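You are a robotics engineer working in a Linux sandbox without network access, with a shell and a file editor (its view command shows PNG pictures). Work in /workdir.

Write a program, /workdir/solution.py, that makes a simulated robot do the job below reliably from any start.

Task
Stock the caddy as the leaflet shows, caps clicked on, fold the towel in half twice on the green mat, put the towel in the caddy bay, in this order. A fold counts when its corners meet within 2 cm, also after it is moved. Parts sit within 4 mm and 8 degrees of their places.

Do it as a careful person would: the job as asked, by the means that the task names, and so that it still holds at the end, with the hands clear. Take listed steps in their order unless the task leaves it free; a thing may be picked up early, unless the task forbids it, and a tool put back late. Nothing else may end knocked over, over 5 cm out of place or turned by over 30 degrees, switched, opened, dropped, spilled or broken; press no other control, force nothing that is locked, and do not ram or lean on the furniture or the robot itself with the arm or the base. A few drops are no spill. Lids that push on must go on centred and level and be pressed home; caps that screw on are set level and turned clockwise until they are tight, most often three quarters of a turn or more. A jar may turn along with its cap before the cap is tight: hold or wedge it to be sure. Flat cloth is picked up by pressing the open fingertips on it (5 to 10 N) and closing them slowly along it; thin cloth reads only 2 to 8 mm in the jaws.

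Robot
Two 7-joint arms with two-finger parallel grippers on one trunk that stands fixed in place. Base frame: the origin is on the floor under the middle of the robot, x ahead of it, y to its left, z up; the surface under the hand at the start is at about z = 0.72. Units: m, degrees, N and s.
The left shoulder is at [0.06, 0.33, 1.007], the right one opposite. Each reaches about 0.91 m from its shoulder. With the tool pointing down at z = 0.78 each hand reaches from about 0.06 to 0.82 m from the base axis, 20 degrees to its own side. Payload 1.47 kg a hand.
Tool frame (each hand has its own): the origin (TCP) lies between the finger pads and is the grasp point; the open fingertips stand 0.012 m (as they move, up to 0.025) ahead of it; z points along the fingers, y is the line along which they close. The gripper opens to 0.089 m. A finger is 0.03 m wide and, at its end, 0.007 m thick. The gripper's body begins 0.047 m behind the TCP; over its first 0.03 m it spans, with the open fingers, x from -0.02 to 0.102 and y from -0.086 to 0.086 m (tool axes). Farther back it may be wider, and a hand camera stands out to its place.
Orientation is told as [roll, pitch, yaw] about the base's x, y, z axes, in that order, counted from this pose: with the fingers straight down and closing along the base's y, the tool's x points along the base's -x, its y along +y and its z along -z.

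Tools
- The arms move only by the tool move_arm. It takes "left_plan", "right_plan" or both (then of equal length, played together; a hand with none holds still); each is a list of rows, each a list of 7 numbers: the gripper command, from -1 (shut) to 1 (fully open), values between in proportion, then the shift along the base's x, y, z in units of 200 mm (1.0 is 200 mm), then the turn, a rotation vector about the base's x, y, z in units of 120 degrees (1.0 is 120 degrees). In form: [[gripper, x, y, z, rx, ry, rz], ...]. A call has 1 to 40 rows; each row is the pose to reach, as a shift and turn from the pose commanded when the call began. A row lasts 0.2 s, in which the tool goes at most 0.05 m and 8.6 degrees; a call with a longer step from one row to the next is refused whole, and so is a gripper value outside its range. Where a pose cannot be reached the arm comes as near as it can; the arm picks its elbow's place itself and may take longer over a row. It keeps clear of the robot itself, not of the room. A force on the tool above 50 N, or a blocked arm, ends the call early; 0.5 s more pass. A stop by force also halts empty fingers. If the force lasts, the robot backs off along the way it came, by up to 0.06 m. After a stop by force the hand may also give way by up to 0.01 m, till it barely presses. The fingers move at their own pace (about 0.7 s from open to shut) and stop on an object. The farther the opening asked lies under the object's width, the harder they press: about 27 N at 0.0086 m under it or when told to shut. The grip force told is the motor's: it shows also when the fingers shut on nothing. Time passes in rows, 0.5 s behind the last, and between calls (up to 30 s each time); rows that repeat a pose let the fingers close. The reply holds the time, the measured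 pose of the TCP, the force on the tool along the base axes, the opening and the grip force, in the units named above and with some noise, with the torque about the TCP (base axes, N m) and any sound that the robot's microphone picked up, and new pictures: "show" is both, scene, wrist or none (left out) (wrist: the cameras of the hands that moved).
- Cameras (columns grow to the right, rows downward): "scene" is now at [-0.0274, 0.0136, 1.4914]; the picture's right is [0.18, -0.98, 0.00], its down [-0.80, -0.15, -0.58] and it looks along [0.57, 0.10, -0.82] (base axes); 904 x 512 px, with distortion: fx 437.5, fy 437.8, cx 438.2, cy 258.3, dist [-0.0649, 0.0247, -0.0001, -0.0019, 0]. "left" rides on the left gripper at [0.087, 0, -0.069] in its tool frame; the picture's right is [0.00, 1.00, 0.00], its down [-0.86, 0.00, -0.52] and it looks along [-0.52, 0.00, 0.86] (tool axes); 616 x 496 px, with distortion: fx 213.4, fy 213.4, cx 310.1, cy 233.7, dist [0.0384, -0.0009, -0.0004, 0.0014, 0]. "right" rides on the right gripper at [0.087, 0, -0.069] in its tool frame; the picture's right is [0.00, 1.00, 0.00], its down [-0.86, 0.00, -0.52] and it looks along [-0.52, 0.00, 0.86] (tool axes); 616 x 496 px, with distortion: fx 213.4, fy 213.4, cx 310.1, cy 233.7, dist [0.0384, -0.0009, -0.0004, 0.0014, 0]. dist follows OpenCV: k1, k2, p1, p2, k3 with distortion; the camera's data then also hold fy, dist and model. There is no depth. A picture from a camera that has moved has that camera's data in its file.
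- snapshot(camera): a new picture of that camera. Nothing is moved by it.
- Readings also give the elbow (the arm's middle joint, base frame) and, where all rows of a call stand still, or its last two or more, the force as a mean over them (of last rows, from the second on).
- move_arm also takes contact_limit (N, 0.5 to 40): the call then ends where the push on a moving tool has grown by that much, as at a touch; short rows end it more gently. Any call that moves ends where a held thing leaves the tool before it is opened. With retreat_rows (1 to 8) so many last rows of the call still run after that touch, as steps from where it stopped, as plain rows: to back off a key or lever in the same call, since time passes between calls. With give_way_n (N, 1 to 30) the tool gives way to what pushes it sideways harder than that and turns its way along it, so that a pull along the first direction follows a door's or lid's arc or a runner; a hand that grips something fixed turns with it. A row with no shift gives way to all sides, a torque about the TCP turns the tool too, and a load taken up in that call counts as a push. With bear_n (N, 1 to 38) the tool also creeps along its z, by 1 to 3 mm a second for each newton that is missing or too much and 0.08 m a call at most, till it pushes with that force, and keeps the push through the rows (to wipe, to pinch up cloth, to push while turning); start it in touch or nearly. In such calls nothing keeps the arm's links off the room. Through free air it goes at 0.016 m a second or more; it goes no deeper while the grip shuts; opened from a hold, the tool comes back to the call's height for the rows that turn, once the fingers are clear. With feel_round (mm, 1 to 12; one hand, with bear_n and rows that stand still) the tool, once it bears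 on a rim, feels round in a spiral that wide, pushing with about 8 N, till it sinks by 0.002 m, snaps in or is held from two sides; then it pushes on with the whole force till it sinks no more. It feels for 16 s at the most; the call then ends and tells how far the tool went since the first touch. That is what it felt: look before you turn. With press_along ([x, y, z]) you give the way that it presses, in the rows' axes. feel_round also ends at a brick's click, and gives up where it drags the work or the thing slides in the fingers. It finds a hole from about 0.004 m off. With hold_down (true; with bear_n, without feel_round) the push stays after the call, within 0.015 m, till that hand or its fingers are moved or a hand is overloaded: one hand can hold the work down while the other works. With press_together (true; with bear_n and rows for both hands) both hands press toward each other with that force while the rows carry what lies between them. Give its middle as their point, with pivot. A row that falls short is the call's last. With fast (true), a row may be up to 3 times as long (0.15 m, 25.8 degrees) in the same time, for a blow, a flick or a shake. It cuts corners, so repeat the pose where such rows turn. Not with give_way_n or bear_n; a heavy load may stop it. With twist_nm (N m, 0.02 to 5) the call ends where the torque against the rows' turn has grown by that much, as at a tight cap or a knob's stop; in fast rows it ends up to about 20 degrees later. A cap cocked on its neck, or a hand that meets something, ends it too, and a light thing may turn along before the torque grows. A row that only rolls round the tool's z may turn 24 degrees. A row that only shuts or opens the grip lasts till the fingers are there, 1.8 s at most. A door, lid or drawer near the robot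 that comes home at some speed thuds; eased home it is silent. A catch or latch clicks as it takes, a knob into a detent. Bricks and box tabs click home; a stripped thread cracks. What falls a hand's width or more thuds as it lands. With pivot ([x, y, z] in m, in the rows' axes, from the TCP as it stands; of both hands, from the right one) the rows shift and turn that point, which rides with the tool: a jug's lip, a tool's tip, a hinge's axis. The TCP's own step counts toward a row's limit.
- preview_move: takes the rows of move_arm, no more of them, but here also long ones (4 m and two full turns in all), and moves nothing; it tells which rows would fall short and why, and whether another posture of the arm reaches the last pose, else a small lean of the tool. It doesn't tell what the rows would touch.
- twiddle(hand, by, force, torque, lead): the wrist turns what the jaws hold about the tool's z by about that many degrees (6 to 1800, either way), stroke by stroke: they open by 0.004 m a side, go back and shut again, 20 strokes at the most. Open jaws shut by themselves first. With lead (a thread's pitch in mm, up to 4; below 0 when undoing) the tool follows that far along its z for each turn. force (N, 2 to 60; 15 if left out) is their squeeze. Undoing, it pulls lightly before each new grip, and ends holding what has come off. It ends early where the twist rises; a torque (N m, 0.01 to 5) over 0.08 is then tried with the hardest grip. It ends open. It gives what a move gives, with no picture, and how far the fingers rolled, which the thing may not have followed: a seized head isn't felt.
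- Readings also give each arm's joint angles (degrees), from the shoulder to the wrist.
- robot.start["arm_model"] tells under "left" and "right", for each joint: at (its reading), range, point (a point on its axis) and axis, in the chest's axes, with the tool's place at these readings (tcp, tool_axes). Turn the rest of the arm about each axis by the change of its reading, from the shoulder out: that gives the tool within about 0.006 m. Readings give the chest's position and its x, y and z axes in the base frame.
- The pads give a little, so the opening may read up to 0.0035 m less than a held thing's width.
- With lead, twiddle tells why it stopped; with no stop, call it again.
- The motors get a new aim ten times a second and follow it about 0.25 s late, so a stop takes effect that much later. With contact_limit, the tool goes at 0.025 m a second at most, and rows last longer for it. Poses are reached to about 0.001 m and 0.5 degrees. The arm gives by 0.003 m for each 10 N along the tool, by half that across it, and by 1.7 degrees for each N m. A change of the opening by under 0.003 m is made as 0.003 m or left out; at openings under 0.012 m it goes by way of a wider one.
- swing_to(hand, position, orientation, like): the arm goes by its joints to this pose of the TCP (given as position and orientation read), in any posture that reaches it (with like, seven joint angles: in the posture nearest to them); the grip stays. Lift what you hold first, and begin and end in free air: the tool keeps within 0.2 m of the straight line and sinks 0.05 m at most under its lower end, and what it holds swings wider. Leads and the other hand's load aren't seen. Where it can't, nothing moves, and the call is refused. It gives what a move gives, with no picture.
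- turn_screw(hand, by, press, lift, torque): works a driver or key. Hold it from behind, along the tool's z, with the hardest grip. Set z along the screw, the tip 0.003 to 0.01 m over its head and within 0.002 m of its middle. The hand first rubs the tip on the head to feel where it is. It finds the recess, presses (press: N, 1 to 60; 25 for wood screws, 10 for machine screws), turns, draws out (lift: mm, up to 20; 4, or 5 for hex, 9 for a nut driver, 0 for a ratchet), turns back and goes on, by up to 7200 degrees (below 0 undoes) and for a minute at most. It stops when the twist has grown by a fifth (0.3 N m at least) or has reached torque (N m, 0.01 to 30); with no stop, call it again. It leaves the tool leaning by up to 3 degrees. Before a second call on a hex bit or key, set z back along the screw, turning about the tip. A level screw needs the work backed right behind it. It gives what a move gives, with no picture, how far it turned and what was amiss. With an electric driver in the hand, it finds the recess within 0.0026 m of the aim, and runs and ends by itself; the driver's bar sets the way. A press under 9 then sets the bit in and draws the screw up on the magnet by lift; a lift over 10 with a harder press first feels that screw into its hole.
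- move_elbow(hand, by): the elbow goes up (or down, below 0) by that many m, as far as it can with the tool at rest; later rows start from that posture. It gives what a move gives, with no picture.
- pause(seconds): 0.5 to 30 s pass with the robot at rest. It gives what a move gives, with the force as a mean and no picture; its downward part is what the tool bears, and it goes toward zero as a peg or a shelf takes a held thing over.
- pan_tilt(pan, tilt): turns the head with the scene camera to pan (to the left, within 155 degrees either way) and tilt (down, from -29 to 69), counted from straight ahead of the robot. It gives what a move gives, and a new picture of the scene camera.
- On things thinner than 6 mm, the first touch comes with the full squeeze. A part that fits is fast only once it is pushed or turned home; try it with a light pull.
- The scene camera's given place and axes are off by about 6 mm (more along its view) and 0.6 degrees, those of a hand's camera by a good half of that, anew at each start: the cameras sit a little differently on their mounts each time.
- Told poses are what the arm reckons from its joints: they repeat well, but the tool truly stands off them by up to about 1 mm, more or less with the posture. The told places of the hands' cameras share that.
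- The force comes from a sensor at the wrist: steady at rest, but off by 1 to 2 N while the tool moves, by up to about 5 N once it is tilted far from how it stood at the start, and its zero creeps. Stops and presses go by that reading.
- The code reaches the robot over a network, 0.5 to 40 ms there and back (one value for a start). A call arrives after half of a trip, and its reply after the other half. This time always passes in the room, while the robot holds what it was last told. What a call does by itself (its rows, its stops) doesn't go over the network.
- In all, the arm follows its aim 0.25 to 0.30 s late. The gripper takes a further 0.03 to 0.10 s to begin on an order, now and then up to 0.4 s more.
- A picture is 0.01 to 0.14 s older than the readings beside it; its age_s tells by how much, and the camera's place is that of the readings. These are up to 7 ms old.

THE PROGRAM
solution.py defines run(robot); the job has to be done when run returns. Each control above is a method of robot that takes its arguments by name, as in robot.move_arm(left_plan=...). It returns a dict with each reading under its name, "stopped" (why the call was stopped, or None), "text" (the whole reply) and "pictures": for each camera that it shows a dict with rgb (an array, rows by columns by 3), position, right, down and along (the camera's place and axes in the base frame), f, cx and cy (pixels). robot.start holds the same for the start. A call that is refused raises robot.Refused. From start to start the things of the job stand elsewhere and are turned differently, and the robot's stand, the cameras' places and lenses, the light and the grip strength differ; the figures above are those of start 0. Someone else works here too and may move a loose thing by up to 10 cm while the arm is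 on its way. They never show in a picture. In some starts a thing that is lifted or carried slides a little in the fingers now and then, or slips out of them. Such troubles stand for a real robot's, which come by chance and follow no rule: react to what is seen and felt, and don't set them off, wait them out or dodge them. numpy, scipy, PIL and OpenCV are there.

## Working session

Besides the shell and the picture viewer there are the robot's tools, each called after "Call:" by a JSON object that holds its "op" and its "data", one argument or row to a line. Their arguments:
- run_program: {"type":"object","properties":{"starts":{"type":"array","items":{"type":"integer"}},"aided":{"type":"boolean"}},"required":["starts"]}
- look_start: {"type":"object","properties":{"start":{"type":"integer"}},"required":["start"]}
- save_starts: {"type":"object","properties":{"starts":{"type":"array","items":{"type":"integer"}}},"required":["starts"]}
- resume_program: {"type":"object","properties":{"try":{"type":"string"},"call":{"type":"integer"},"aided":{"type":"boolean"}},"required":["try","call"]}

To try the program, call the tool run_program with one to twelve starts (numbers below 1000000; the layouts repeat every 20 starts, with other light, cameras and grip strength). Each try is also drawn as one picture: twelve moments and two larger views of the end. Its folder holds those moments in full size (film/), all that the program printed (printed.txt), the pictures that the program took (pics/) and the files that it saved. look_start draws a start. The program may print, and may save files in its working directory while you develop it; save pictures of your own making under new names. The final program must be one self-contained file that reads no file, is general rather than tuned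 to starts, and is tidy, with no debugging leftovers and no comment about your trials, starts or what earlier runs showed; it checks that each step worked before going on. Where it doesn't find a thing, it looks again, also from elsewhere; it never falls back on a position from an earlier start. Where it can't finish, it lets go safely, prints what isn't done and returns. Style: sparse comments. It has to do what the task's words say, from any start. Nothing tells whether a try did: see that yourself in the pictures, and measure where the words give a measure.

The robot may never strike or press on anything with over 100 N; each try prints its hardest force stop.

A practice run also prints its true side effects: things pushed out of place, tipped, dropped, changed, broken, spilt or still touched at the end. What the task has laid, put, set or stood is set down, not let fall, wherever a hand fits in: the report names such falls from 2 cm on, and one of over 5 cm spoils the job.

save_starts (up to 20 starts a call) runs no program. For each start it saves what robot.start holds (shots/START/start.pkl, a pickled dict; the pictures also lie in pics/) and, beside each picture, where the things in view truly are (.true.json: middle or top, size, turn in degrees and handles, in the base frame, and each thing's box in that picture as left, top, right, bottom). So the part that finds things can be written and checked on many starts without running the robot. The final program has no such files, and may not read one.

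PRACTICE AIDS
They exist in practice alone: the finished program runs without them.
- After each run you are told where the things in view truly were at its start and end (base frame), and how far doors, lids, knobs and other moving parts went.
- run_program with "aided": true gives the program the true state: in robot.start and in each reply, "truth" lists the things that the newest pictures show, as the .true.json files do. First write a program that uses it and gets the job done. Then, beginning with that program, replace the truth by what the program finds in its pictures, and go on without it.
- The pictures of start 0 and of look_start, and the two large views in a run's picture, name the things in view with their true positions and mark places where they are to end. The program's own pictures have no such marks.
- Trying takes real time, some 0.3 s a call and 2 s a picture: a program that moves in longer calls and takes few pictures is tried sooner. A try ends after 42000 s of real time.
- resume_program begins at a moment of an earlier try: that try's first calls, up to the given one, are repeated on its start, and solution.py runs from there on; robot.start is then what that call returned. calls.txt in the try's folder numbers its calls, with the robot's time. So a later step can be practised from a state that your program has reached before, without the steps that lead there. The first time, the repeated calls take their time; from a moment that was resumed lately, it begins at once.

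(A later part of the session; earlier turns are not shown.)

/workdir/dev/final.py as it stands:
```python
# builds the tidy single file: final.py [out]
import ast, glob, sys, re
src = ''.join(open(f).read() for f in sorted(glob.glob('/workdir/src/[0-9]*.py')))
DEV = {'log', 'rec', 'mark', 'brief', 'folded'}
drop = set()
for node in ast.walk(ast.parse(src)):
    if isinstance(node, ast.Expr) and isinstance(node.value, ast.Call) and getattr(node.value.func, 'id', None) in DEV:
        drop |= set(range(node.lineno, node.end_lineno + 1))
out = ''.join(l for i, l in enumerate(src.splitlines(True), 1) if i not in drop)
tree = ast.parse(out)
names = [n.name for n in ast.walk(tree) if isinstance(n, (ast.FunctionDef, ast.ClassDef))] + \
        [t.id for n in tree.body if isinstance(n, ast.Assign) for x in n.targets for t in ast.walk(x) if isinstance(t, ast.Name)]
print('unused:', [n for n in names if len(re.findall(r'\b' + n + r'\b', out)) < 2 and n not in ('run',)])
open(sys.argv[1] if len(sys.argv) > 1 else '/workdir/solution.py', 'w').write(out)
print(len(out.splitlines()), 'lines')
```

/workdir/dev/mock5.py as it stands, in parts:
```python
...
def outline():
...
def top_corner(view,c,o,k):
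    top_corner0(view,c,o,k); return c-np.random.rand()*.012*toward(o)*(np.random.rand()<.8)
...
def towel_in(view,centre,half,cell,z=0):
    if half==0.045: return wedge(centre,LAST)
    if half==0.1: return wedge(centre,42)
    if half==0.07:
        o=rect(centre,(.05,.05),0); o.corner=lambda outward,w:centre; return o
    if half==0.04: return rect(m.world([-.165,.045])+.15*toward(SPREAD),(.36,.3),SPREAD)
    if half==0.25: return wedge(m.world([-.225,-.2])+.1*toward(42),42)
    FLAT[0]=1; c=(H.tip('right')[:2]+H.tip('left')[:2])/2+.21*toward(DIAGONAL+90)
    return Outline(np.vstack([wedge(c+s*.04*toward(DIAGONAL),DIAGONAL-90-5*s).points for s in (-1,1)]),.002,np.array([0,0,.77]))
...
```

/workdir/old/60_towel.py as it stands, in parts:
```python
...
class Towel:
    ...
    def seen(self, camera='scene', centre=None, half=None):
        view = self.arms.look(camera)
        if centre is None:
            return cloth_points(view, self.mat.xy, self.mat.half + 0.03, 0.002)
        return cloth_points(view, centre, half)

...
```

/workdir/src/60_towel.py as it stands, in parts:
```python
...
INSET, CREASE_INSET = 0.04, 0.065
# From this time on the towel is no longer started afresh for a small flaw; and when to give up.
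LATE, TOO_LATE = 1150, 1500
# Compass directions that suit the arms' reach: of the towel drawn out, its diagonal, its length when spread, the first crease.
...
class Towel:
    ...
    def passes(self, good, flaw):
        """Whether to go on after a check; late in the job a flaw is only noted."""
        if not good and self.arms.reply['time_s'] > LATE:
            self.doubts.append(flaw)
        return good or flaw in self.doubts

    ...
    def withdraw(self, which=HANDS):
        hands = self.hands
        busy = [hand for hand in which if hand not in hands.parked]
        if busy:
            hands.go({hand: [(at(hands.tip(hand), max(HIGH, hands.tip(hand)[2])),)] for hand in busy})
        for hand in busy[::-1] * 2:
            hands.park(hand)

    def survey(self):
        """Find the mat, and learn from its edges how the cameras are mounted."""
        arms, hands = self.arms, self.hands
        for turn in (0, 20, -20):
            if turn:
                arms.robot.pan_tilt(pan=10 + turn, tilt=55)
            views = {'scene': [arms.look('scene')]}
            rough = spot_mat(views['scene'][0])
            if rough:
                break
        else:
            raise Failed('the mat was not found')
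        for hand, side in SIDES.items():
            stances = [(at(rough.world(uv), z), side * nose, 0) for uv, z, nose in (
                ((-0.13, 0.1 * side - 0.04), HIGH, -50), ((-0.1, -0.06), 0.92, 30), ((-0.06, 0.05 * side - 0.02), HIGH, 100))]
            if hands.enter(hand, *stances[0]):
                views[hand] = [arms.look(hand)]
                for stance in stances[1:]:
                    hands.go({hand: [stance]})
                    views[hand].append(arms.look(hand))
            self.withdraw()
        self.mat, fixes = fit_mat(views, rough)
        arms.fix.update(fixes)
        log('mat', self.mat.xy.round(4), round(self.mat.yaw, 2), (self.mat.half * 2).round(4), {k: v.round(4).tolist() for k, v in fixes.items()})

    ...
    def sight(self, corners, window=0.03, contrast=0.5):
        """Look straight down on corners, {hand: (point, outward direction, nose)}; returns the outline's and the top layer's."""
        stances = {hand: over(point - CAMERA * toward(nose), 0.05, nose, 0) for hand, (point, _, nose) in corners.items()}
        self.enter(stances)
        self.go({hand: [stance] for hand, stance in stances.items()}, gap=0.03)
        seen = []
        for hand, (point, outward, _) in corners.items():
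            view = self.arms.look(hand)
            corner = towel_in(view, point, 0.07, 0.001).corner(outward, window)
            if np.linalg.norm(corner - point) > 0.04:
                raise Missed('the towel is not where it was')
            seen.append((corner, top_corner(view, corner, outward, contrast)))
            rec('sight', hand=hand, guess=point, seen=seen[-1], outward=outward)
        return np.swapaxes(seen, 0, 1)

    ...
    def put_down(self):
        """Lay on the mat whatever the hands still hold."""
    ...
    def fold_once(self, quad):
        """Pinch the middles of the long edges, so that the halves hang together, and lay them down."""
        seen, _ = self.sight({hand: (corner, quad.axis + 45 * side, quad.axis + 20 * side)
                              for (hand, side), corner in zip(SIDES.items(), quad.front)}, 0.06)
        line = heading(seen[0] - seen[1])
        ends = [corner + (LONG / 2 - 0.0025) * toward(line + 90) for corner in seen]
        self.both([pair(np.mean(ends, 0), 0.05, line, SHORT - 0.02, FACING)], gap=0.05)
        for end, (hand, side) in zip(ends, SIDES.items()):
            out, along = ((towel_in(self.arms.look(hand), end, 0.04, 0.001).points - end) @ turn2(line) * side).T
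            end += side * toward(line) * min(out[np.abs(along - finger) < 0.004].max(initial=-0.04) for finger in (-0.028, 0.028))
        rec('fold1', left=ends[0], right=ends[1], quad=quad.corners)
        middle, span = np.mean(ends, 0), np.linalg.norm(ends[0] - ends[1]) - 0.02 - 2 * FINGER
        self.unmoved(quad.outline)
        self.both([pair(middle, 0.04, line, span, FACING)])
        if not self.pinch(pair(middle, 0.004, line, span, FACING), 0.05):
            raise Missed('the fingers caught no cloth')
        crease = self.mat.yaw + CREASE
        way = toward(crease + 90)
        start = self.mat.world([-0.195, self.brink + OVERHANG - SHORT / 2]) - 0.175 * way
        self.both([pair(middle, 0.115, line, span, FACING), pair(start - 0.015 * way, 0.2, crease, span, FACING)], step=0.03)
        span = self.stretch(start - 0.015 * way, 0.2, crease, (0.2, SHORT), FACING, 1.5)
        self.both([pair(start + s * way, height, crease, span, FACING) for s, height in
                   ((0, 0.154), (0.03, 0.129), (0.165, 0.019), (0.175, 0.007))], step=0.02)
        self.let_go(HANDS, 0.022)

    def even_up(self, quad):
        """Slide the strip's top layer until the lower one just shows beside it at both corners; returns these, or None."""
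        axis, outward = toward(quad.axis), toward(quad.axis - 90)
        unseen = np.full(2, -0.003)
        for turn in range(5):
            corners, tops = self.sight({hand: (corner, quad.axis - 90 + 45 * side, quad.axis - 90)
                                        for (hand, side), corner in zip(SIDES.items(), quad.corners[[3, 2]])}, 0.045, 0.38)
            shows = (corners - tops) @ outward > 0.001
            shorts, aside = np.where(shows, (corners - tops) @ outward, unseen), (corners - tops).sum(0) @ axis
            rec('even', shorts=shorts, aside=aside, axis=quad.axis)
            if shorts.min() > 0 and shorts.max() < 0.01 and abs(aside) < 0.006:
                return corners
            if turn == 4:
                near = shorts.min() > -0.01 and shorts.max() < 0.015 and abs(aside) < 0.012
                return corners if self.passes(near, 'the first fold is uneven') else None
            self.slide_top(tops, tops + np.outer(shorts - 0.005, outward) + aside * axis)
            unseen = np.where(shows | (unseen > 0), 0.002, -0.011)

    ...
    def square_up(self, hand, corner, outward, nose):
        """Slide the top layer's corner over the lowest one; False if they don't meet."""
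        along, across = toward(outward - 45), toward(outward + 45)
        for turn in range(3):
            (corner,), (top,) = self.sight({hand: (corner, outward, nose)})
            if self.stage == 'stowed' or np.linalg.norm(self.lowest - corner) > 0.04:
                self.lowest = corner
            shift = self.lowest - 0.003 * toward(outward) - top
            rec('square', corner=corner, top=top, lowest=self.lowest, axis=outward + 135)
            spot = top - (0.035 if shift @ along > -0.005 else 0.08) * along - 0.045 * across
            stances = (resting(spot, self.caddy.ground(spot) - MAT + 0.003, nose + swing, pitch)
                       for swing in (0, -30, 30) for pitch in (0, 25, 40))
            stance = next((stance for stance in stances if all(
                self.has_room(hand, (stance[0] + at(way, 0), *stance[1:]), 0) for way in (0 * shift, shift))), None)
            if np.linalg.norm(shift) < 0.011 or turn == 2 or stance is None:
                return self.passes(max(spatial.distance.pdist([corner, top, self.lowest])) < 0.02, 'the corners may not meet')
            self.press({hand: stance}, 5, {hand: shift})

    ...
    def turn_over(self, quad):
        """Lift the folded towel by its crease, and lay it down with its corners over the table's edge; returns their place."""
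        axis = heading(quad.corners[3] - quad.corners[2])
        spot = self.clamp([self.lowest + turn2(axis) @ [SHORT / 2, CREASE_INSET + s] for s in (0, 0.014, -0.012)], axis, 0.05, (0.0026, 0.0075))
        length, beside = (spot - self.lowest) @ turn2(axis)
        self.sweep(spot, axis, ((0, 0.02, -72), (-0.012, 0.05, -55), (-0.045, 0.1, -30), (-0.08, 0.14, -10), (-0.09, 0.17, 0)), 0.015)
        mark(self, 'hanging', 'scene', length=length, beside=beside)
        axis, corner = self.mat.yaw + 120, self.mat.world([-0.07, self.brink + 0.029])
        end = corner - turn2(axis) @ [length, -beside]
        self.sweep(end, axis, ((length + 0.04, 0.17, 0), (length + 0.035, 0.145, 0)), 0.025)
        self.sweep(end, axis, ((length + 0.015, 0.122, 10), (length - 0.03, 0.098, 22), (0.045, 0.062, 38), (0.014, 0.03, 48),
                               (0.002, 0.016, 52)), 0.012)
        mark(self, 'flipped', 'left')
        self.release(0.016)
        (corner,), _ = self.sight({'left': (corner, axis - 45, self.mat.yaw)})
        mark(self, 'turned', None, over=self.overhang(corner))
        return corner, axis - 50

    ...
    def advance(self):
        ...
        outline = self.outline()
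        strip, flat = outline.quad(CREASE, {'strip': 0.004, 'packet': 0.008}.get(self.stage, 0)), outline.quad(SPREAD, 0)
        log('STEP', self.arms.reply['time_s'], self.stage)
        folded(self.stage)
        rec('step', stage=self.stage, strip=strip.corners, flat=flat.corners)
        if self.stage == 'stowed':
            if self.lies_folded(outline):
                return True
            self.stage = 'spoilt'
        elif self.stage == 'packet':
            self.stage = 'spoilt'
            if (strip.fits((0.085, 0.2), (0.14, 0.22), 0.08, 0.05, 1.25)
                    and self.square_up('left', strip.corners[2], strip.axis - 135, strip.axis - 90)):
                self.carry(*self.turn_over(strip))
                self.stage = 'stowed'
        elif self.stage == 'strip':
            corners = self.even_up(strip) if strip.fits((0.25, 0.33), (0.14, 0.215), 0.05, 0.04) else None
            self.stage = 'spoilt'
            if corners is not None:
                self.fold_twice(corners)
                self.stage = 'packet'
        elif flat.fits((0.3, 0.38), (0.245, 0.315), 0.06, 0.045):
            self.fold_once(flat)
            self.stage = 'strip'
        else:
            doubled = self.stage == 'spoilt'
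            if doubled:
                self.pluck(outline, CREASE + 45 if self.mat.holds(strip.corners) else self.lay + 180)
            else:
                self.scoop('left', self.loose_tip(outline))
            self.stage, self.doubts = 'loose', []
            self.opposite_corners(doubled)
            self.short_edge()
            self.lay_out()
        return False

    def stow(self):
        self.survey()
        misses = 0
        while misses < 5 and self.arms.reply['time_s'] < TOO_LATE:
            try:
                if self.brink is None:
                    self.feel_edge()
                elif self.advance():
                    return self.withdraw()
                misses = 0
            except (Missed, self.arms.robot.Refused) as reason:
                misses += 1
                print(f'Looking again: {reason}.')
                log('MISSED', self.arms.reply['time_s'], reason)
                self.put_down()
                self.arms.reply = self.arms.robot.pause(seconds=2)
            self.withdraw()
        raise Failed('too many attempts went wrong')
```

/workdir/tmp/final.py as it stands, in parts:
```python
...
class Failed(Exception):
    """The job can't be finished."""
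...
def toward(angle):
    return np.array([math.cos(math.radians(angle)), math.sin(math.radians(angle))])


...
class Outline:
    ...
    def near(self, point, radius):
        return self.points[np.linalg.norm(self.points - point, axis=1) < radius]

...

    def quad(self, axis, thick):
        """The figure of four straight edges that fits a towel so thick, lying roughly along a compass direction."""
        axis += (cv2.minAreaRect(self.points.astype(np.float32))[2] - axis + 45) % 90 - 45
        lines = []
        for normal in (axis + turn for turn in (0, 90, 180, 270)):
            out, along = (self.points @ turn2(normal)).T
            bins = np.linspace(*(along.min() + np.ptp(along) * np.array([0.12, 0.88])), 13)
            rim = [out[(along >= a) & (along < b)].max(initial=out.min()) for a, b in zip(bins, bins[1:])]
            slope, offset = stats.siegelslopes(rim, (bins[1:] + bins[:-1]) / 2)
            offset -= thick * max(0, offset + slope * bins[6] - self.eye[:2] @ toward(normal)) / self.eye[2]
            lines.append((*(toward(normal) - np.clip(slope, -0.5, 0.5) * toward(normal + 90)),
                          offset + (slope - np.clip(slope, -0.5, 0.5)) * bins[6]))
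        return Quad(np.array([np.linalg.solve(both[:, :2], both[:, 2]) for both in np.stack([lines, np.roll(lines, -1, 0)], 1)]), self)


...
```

```bash
cd /workdir; python3 - <<'E'
p='/workdir/src/50_cloth.py'; s=open(p).read()
p0='/workdir/src/40_mat.py'; t=open(p0).read()
old='''    def quad(self, axis, thick):'''
new='''    def fan(self, corner, outward):
        """The two outermost tips near a corner; they differ where its layers fan out."""
        points = self.near(corner, 0.045)
        return [points[(points @ toward(outward + turn)).argmax()] for turn in (-27, 27)] if len(points) else [corner] * 2

    def quad(self, axis, thick):'''
assert old in t; open(p0,'w').write(t.replace(old,new))
p='/workdir/src/60_towel.py'; s=open(p).read()
def rep(old,new):
    global s
    assert s.count(old)==1,old
    s=s.replace(old,new)
rep('''        """Look straight down on corners, {hand: (point, outward direction, nose)}; returns the outline's and the top layer's."""''',
'''        """Look straight down on corners, {hand: (point, outward direction, nose)}.

        Returns the outline's corners, the top layer's, and how far the layers' corners lie apart at each."""''')
rep('''            corner = towel_in(view, point, 0.07, 0.001).corner(outward, window)
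            if np''','''            outline = towel_in(view, point, 0.07, 0.001)
            corner = outline.corner(outward, window)
            if np''')
rep('''            seen.append((corner, top_corner(view, corner, outward, contrast)))
''','''            top = top_corner(view, corner, outward, contrast)
            seen.append((corner, top, spatial.distance.pdist([top, *outline.fan(corner, outward)]).max()))
''')
rep("return np.swapaxes(seen, 0, 1)","return [np.array(values) for values in zip(*seen)]")
rep('''        seen, _ = self.sight({hand: (corner, quad.axis + 45 * side, quad.axis + 20 * side)
                              for''','''        seen, *_ = self.sight({hand: (corner, quad.axis + 45 * side, quad.axis + 20 * side)
                               for''')
rep('''            corners, tops = self.sight({hand: (corner, quad.axis - 90 + 45 * side, quad.axis - 90)
                                        for''','''            corners, tops, _ = self.sight({hand: (corner, quad.axis - 90 + 45 * side, quad.axis - 90)
                                           for''')
rep("(corner,), (top,) = self.sight","(corner,), (top,), (spread,) = self.sight")
rep("(corner,), _ = self.sight","(corner,), *_ = self.sight")
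rep('''                return self.passes(max(spatial.distance.pdist([corner, top, self.lowest])) < 0.02, 'the corners may not meet')''',
'''                meet = spread < 0.0175 and spatial.distance.pdist([corner, top, self.lowest]).max() < 0.02
                return self.passes(meet, 'the corners may not meet')''')
rep("# From this time on the towel is no longer started afresh for a small flaw; and when to give up.","# From these times on the towel is no longer started afresh for a small flaw, and not at all.")
rep('''        else:
            doubled = self.stage == 'spoilt'
''','''        elif self.arms.reply['time_s'] > TOO_LATE:
            raise Failed('too many attempts went wrong')
        else:
            doubled = self.stage == 'spoilt'
''')
rep("while misses < 5 and self.arms.reply['time_s'] < TOO_LATE:","while misses < 5:")
rep('''            self.withdraw()
        raise Failed('too many attempts went wrong')''','''            self.withdraw()
        raise Failed('the same step went wrong again and again')''')
rep('''            self.stage = 'spoilt'
            if (strip.fits''','''            self.stage = 'spoilt'
            if (strip.fits''')
open(p,'w').write(s)
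E
grep -n "self.sight" src/*.py | cut -c1-150; python3 dev/final.py; python3 dev/lint.py solution.py | head -3
sed -i 's#o.corner=lambda outward,w:centre; return o#o.corner=lambda outward,w:centre; o.fan=(lambda f:lambda c,w:(f(c,w),[c,c])[1])(o.fan); return o#' dev/mock5.py
(timeout 100 python3 dev/mock5.py 2 2>&1 | tail -30 | tr '\n' ' ') & (timeout 100 python3 dev/mock5.py 9 2>&1 | tail -30 | tr '\n' ' '); wait; echo; stat -c '%y %n' runs/05[3-9]_start*[05] | cut -c12-19,36-
```

```text
src/60_towel.py:352:        seen, *_ = self.sight({hand: (corner, quad.axis + 45 * side, quad.axis + 20 * side)
src/60_towel.py:380:            corners, tops, _ = self.sight({hand: (corner, quad.axis - 90 + 45 * side, quad.axis - 90)
src/60_towel.py:492:            (corner,), (top,), (spread,) = self.sight({hand: (corner, outward, nose)})
src/60_towel.py:523:        (corner,), *_ = self.sight({'left': (corner, axis - 45, self.mat.yaw)})
unused: []
2111 lines
undefined self in top
attrs never read set()
long lines 3
STEP 416.4 loose STEP 451.19999999999993 strip STEP 501.40000000000003 packet STEP 530.6 packet STEP 526.8000000000001 spoilt STEP 649.3000000000001 loose STEP 556.0000000000001 spoilt STEP 678.5000000000001 loose STEP 684.1 strip STEP 713.3000000000001 strip STEP 755.0999999999995 packet STEP 784.4999999999994 packet STEP 780.6999999999996 spoilt STEP 903.1999999999996 loose STEP 809.8999999999995 spoilt STEP 937.9999999999995 strip STEP 932.3999999999995 loose STEP 967.1999999999995 strip STEP 1017.3999999999987 packet STEP 1027.899999999999 packet STEP 1042.5999999999988 spoilt STEP 1053.299999999999 spoilt STEP 1165.0999999999997 loose STEP 1175.8 loose STEP 1199.8999999999999 strip STEP 1210.6000000000001 strip STEP 1289.9999999999993 packet STEP 1281.5999999999992 packet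 STEP 1365.6999999999985 stowed  STEP 451.19999999999993 strip STEP 501.40000000000003 packet STEP 530.6 packet STEP 526.8000000000001 spoilt STEP 649.3000000000001 loose STEP 556.0000000000001 spoilt STEP 678.5000000000001 loose STEP 684.1 strip STEP 713.3000000000001 strip STEP 755.0999999999995 packet STEP 784.4999999999994 packet STEP 780.6999999999996 spoilt STEP 903.1999999999996 loose STEP 809.8999999999995 spoilt STEP 937.9999999999995 strip STEP 932.3999999999995 loose STEP 967.1999999999995 strip STEP 1017.3999999999987 packet STEP 1027.899999999999 packet STEP 1042.5999999999988 spoilt STEP 1053.299999999999 spoilt STEP 1165.0999999999997 loose STEP 1175.8 loose STEP 1199.8999999999999 strip STEP 1210.6000000000001 strip STEP 1289.9999999999993 packet STEP 1281.5999999999992 packet STEP 1365.6999999999985 stowed STEP 1358.2999999999988 stowed  
08:44:25 runs/053_start320
08:53:54 runs/053_start325
08:30:48 runs/053_start330
10:39:50 runs/054_start340
10:34:28 runs/054_start345
10:35:39 runs/054_start350
10:35:36 runs/054_start355
13:31:27 runs/055_start360
13:47:07 runs/055_start365
13:38:03 runs/055_start370
13:19:53 runs/055_start375
16:27:15 runs/056_start380
16:19:55 runs/056_start385
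16:24:03 runs/056_start390
16:32:16 runs/056_start395
19:38:30 runs/057_start400
19:36:32 runs/057_start405
19:13:27 runs/057_start410
19:10:41 runs/057_start415
22:42:23 runs/058_start435
23:55:04 runs/059_start440
01:57:51 runs/059_start445
23:53:39 runs/059_start450
```

```bash
cd /workdir; for r in 056 057 058 059; do for d in runs/${r}_start*; do echo -n "$(stat -c '%y' $d | cut -c12-16) $(grep '^[0-9]' $d/calls.txt | tail -1 | awk '{printf "%d",$2}'); "; done; echo; done; ls -l --time-style=full-iso tmp/60_v1[78].py dev/e5[678].py | awk '{print $7,$9}' | cut -c1-8,19-
```

```text
16:27 950; 16:37 1090; 15:54 1207; 16:06 963; 16:19 932; 16:21 945; 16:48 1200; 16:24 984; 16:57 1201; 15:41 1201; 16:32 935; 16:37 1101; 
19:38 434; 19:47 452; 19:30 427; 19:27 348; 19:36 427; 19:08 296; 19:56 479; 19:13 340; 19:45 450; 19:43 529; 19:10 261; 19:42 438; 
22:45 739; 22:41 645; 22:36 696; 22:35 685; 22:40 629; 22:44 711; 22:42 732; 22:38 705; 22:42 726; 22:35 693; 22:38 689; 22:44 784; 
23:55 713; 23:56 784; 23:50 708; 23:49 707; 23:51 705; 01:57 1531; 23:51 693; 23:52 727; 23:47 677; 00:02 755; 23:53 723; 00:52 1092; 
14:07:08 dev/e56.py
18:14:27 dev/e57.py
21:23:52 dev/e58.py
18:07:50 tmp/60_v17.py
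20:02:22 tmp/60_v18.py
```

```bash
cd /workdir; sed -i 's/^LATE, TOO_LATE = 1150, 1500/LATE, TOO_LATE = 1900, 2200/' src/60_towel.py; python3 dev/final.py old/final_v21.py; python3 dev/lint.py old/final_v21.py | head -2
cat > tmp/guard.py <<'E'


import time
BEGUN, plain_go, plain_stow = time.monotonic(), Towel.go, Towel.stow


def timed_go(self, ways, **options):
    if time.monotonic() - BEGUN > 7560 or self.arms.reply['time_s'] > 1220:
        raise Failed('the time is up')
    plain_go(self, ways, **options)


def timed_stow(self):
    try:
        plain_stow(self)
    except Failed:
        self.put_down()
        self.withdraw()
        raise


Towel.go, Towel.stow = timed_go, timed_stow
E
cat old/final_v21.py tmp/guard.py > solution.py; timeout 60 python3 dev/mock5.py 2 2>&1 | tail -30 | head -3
```

```text
unused: []
2111 lines
undefined self in top
attrs never read set()
FAILED the time is up
1228.3000000000002
STEP 22.3 loose
```

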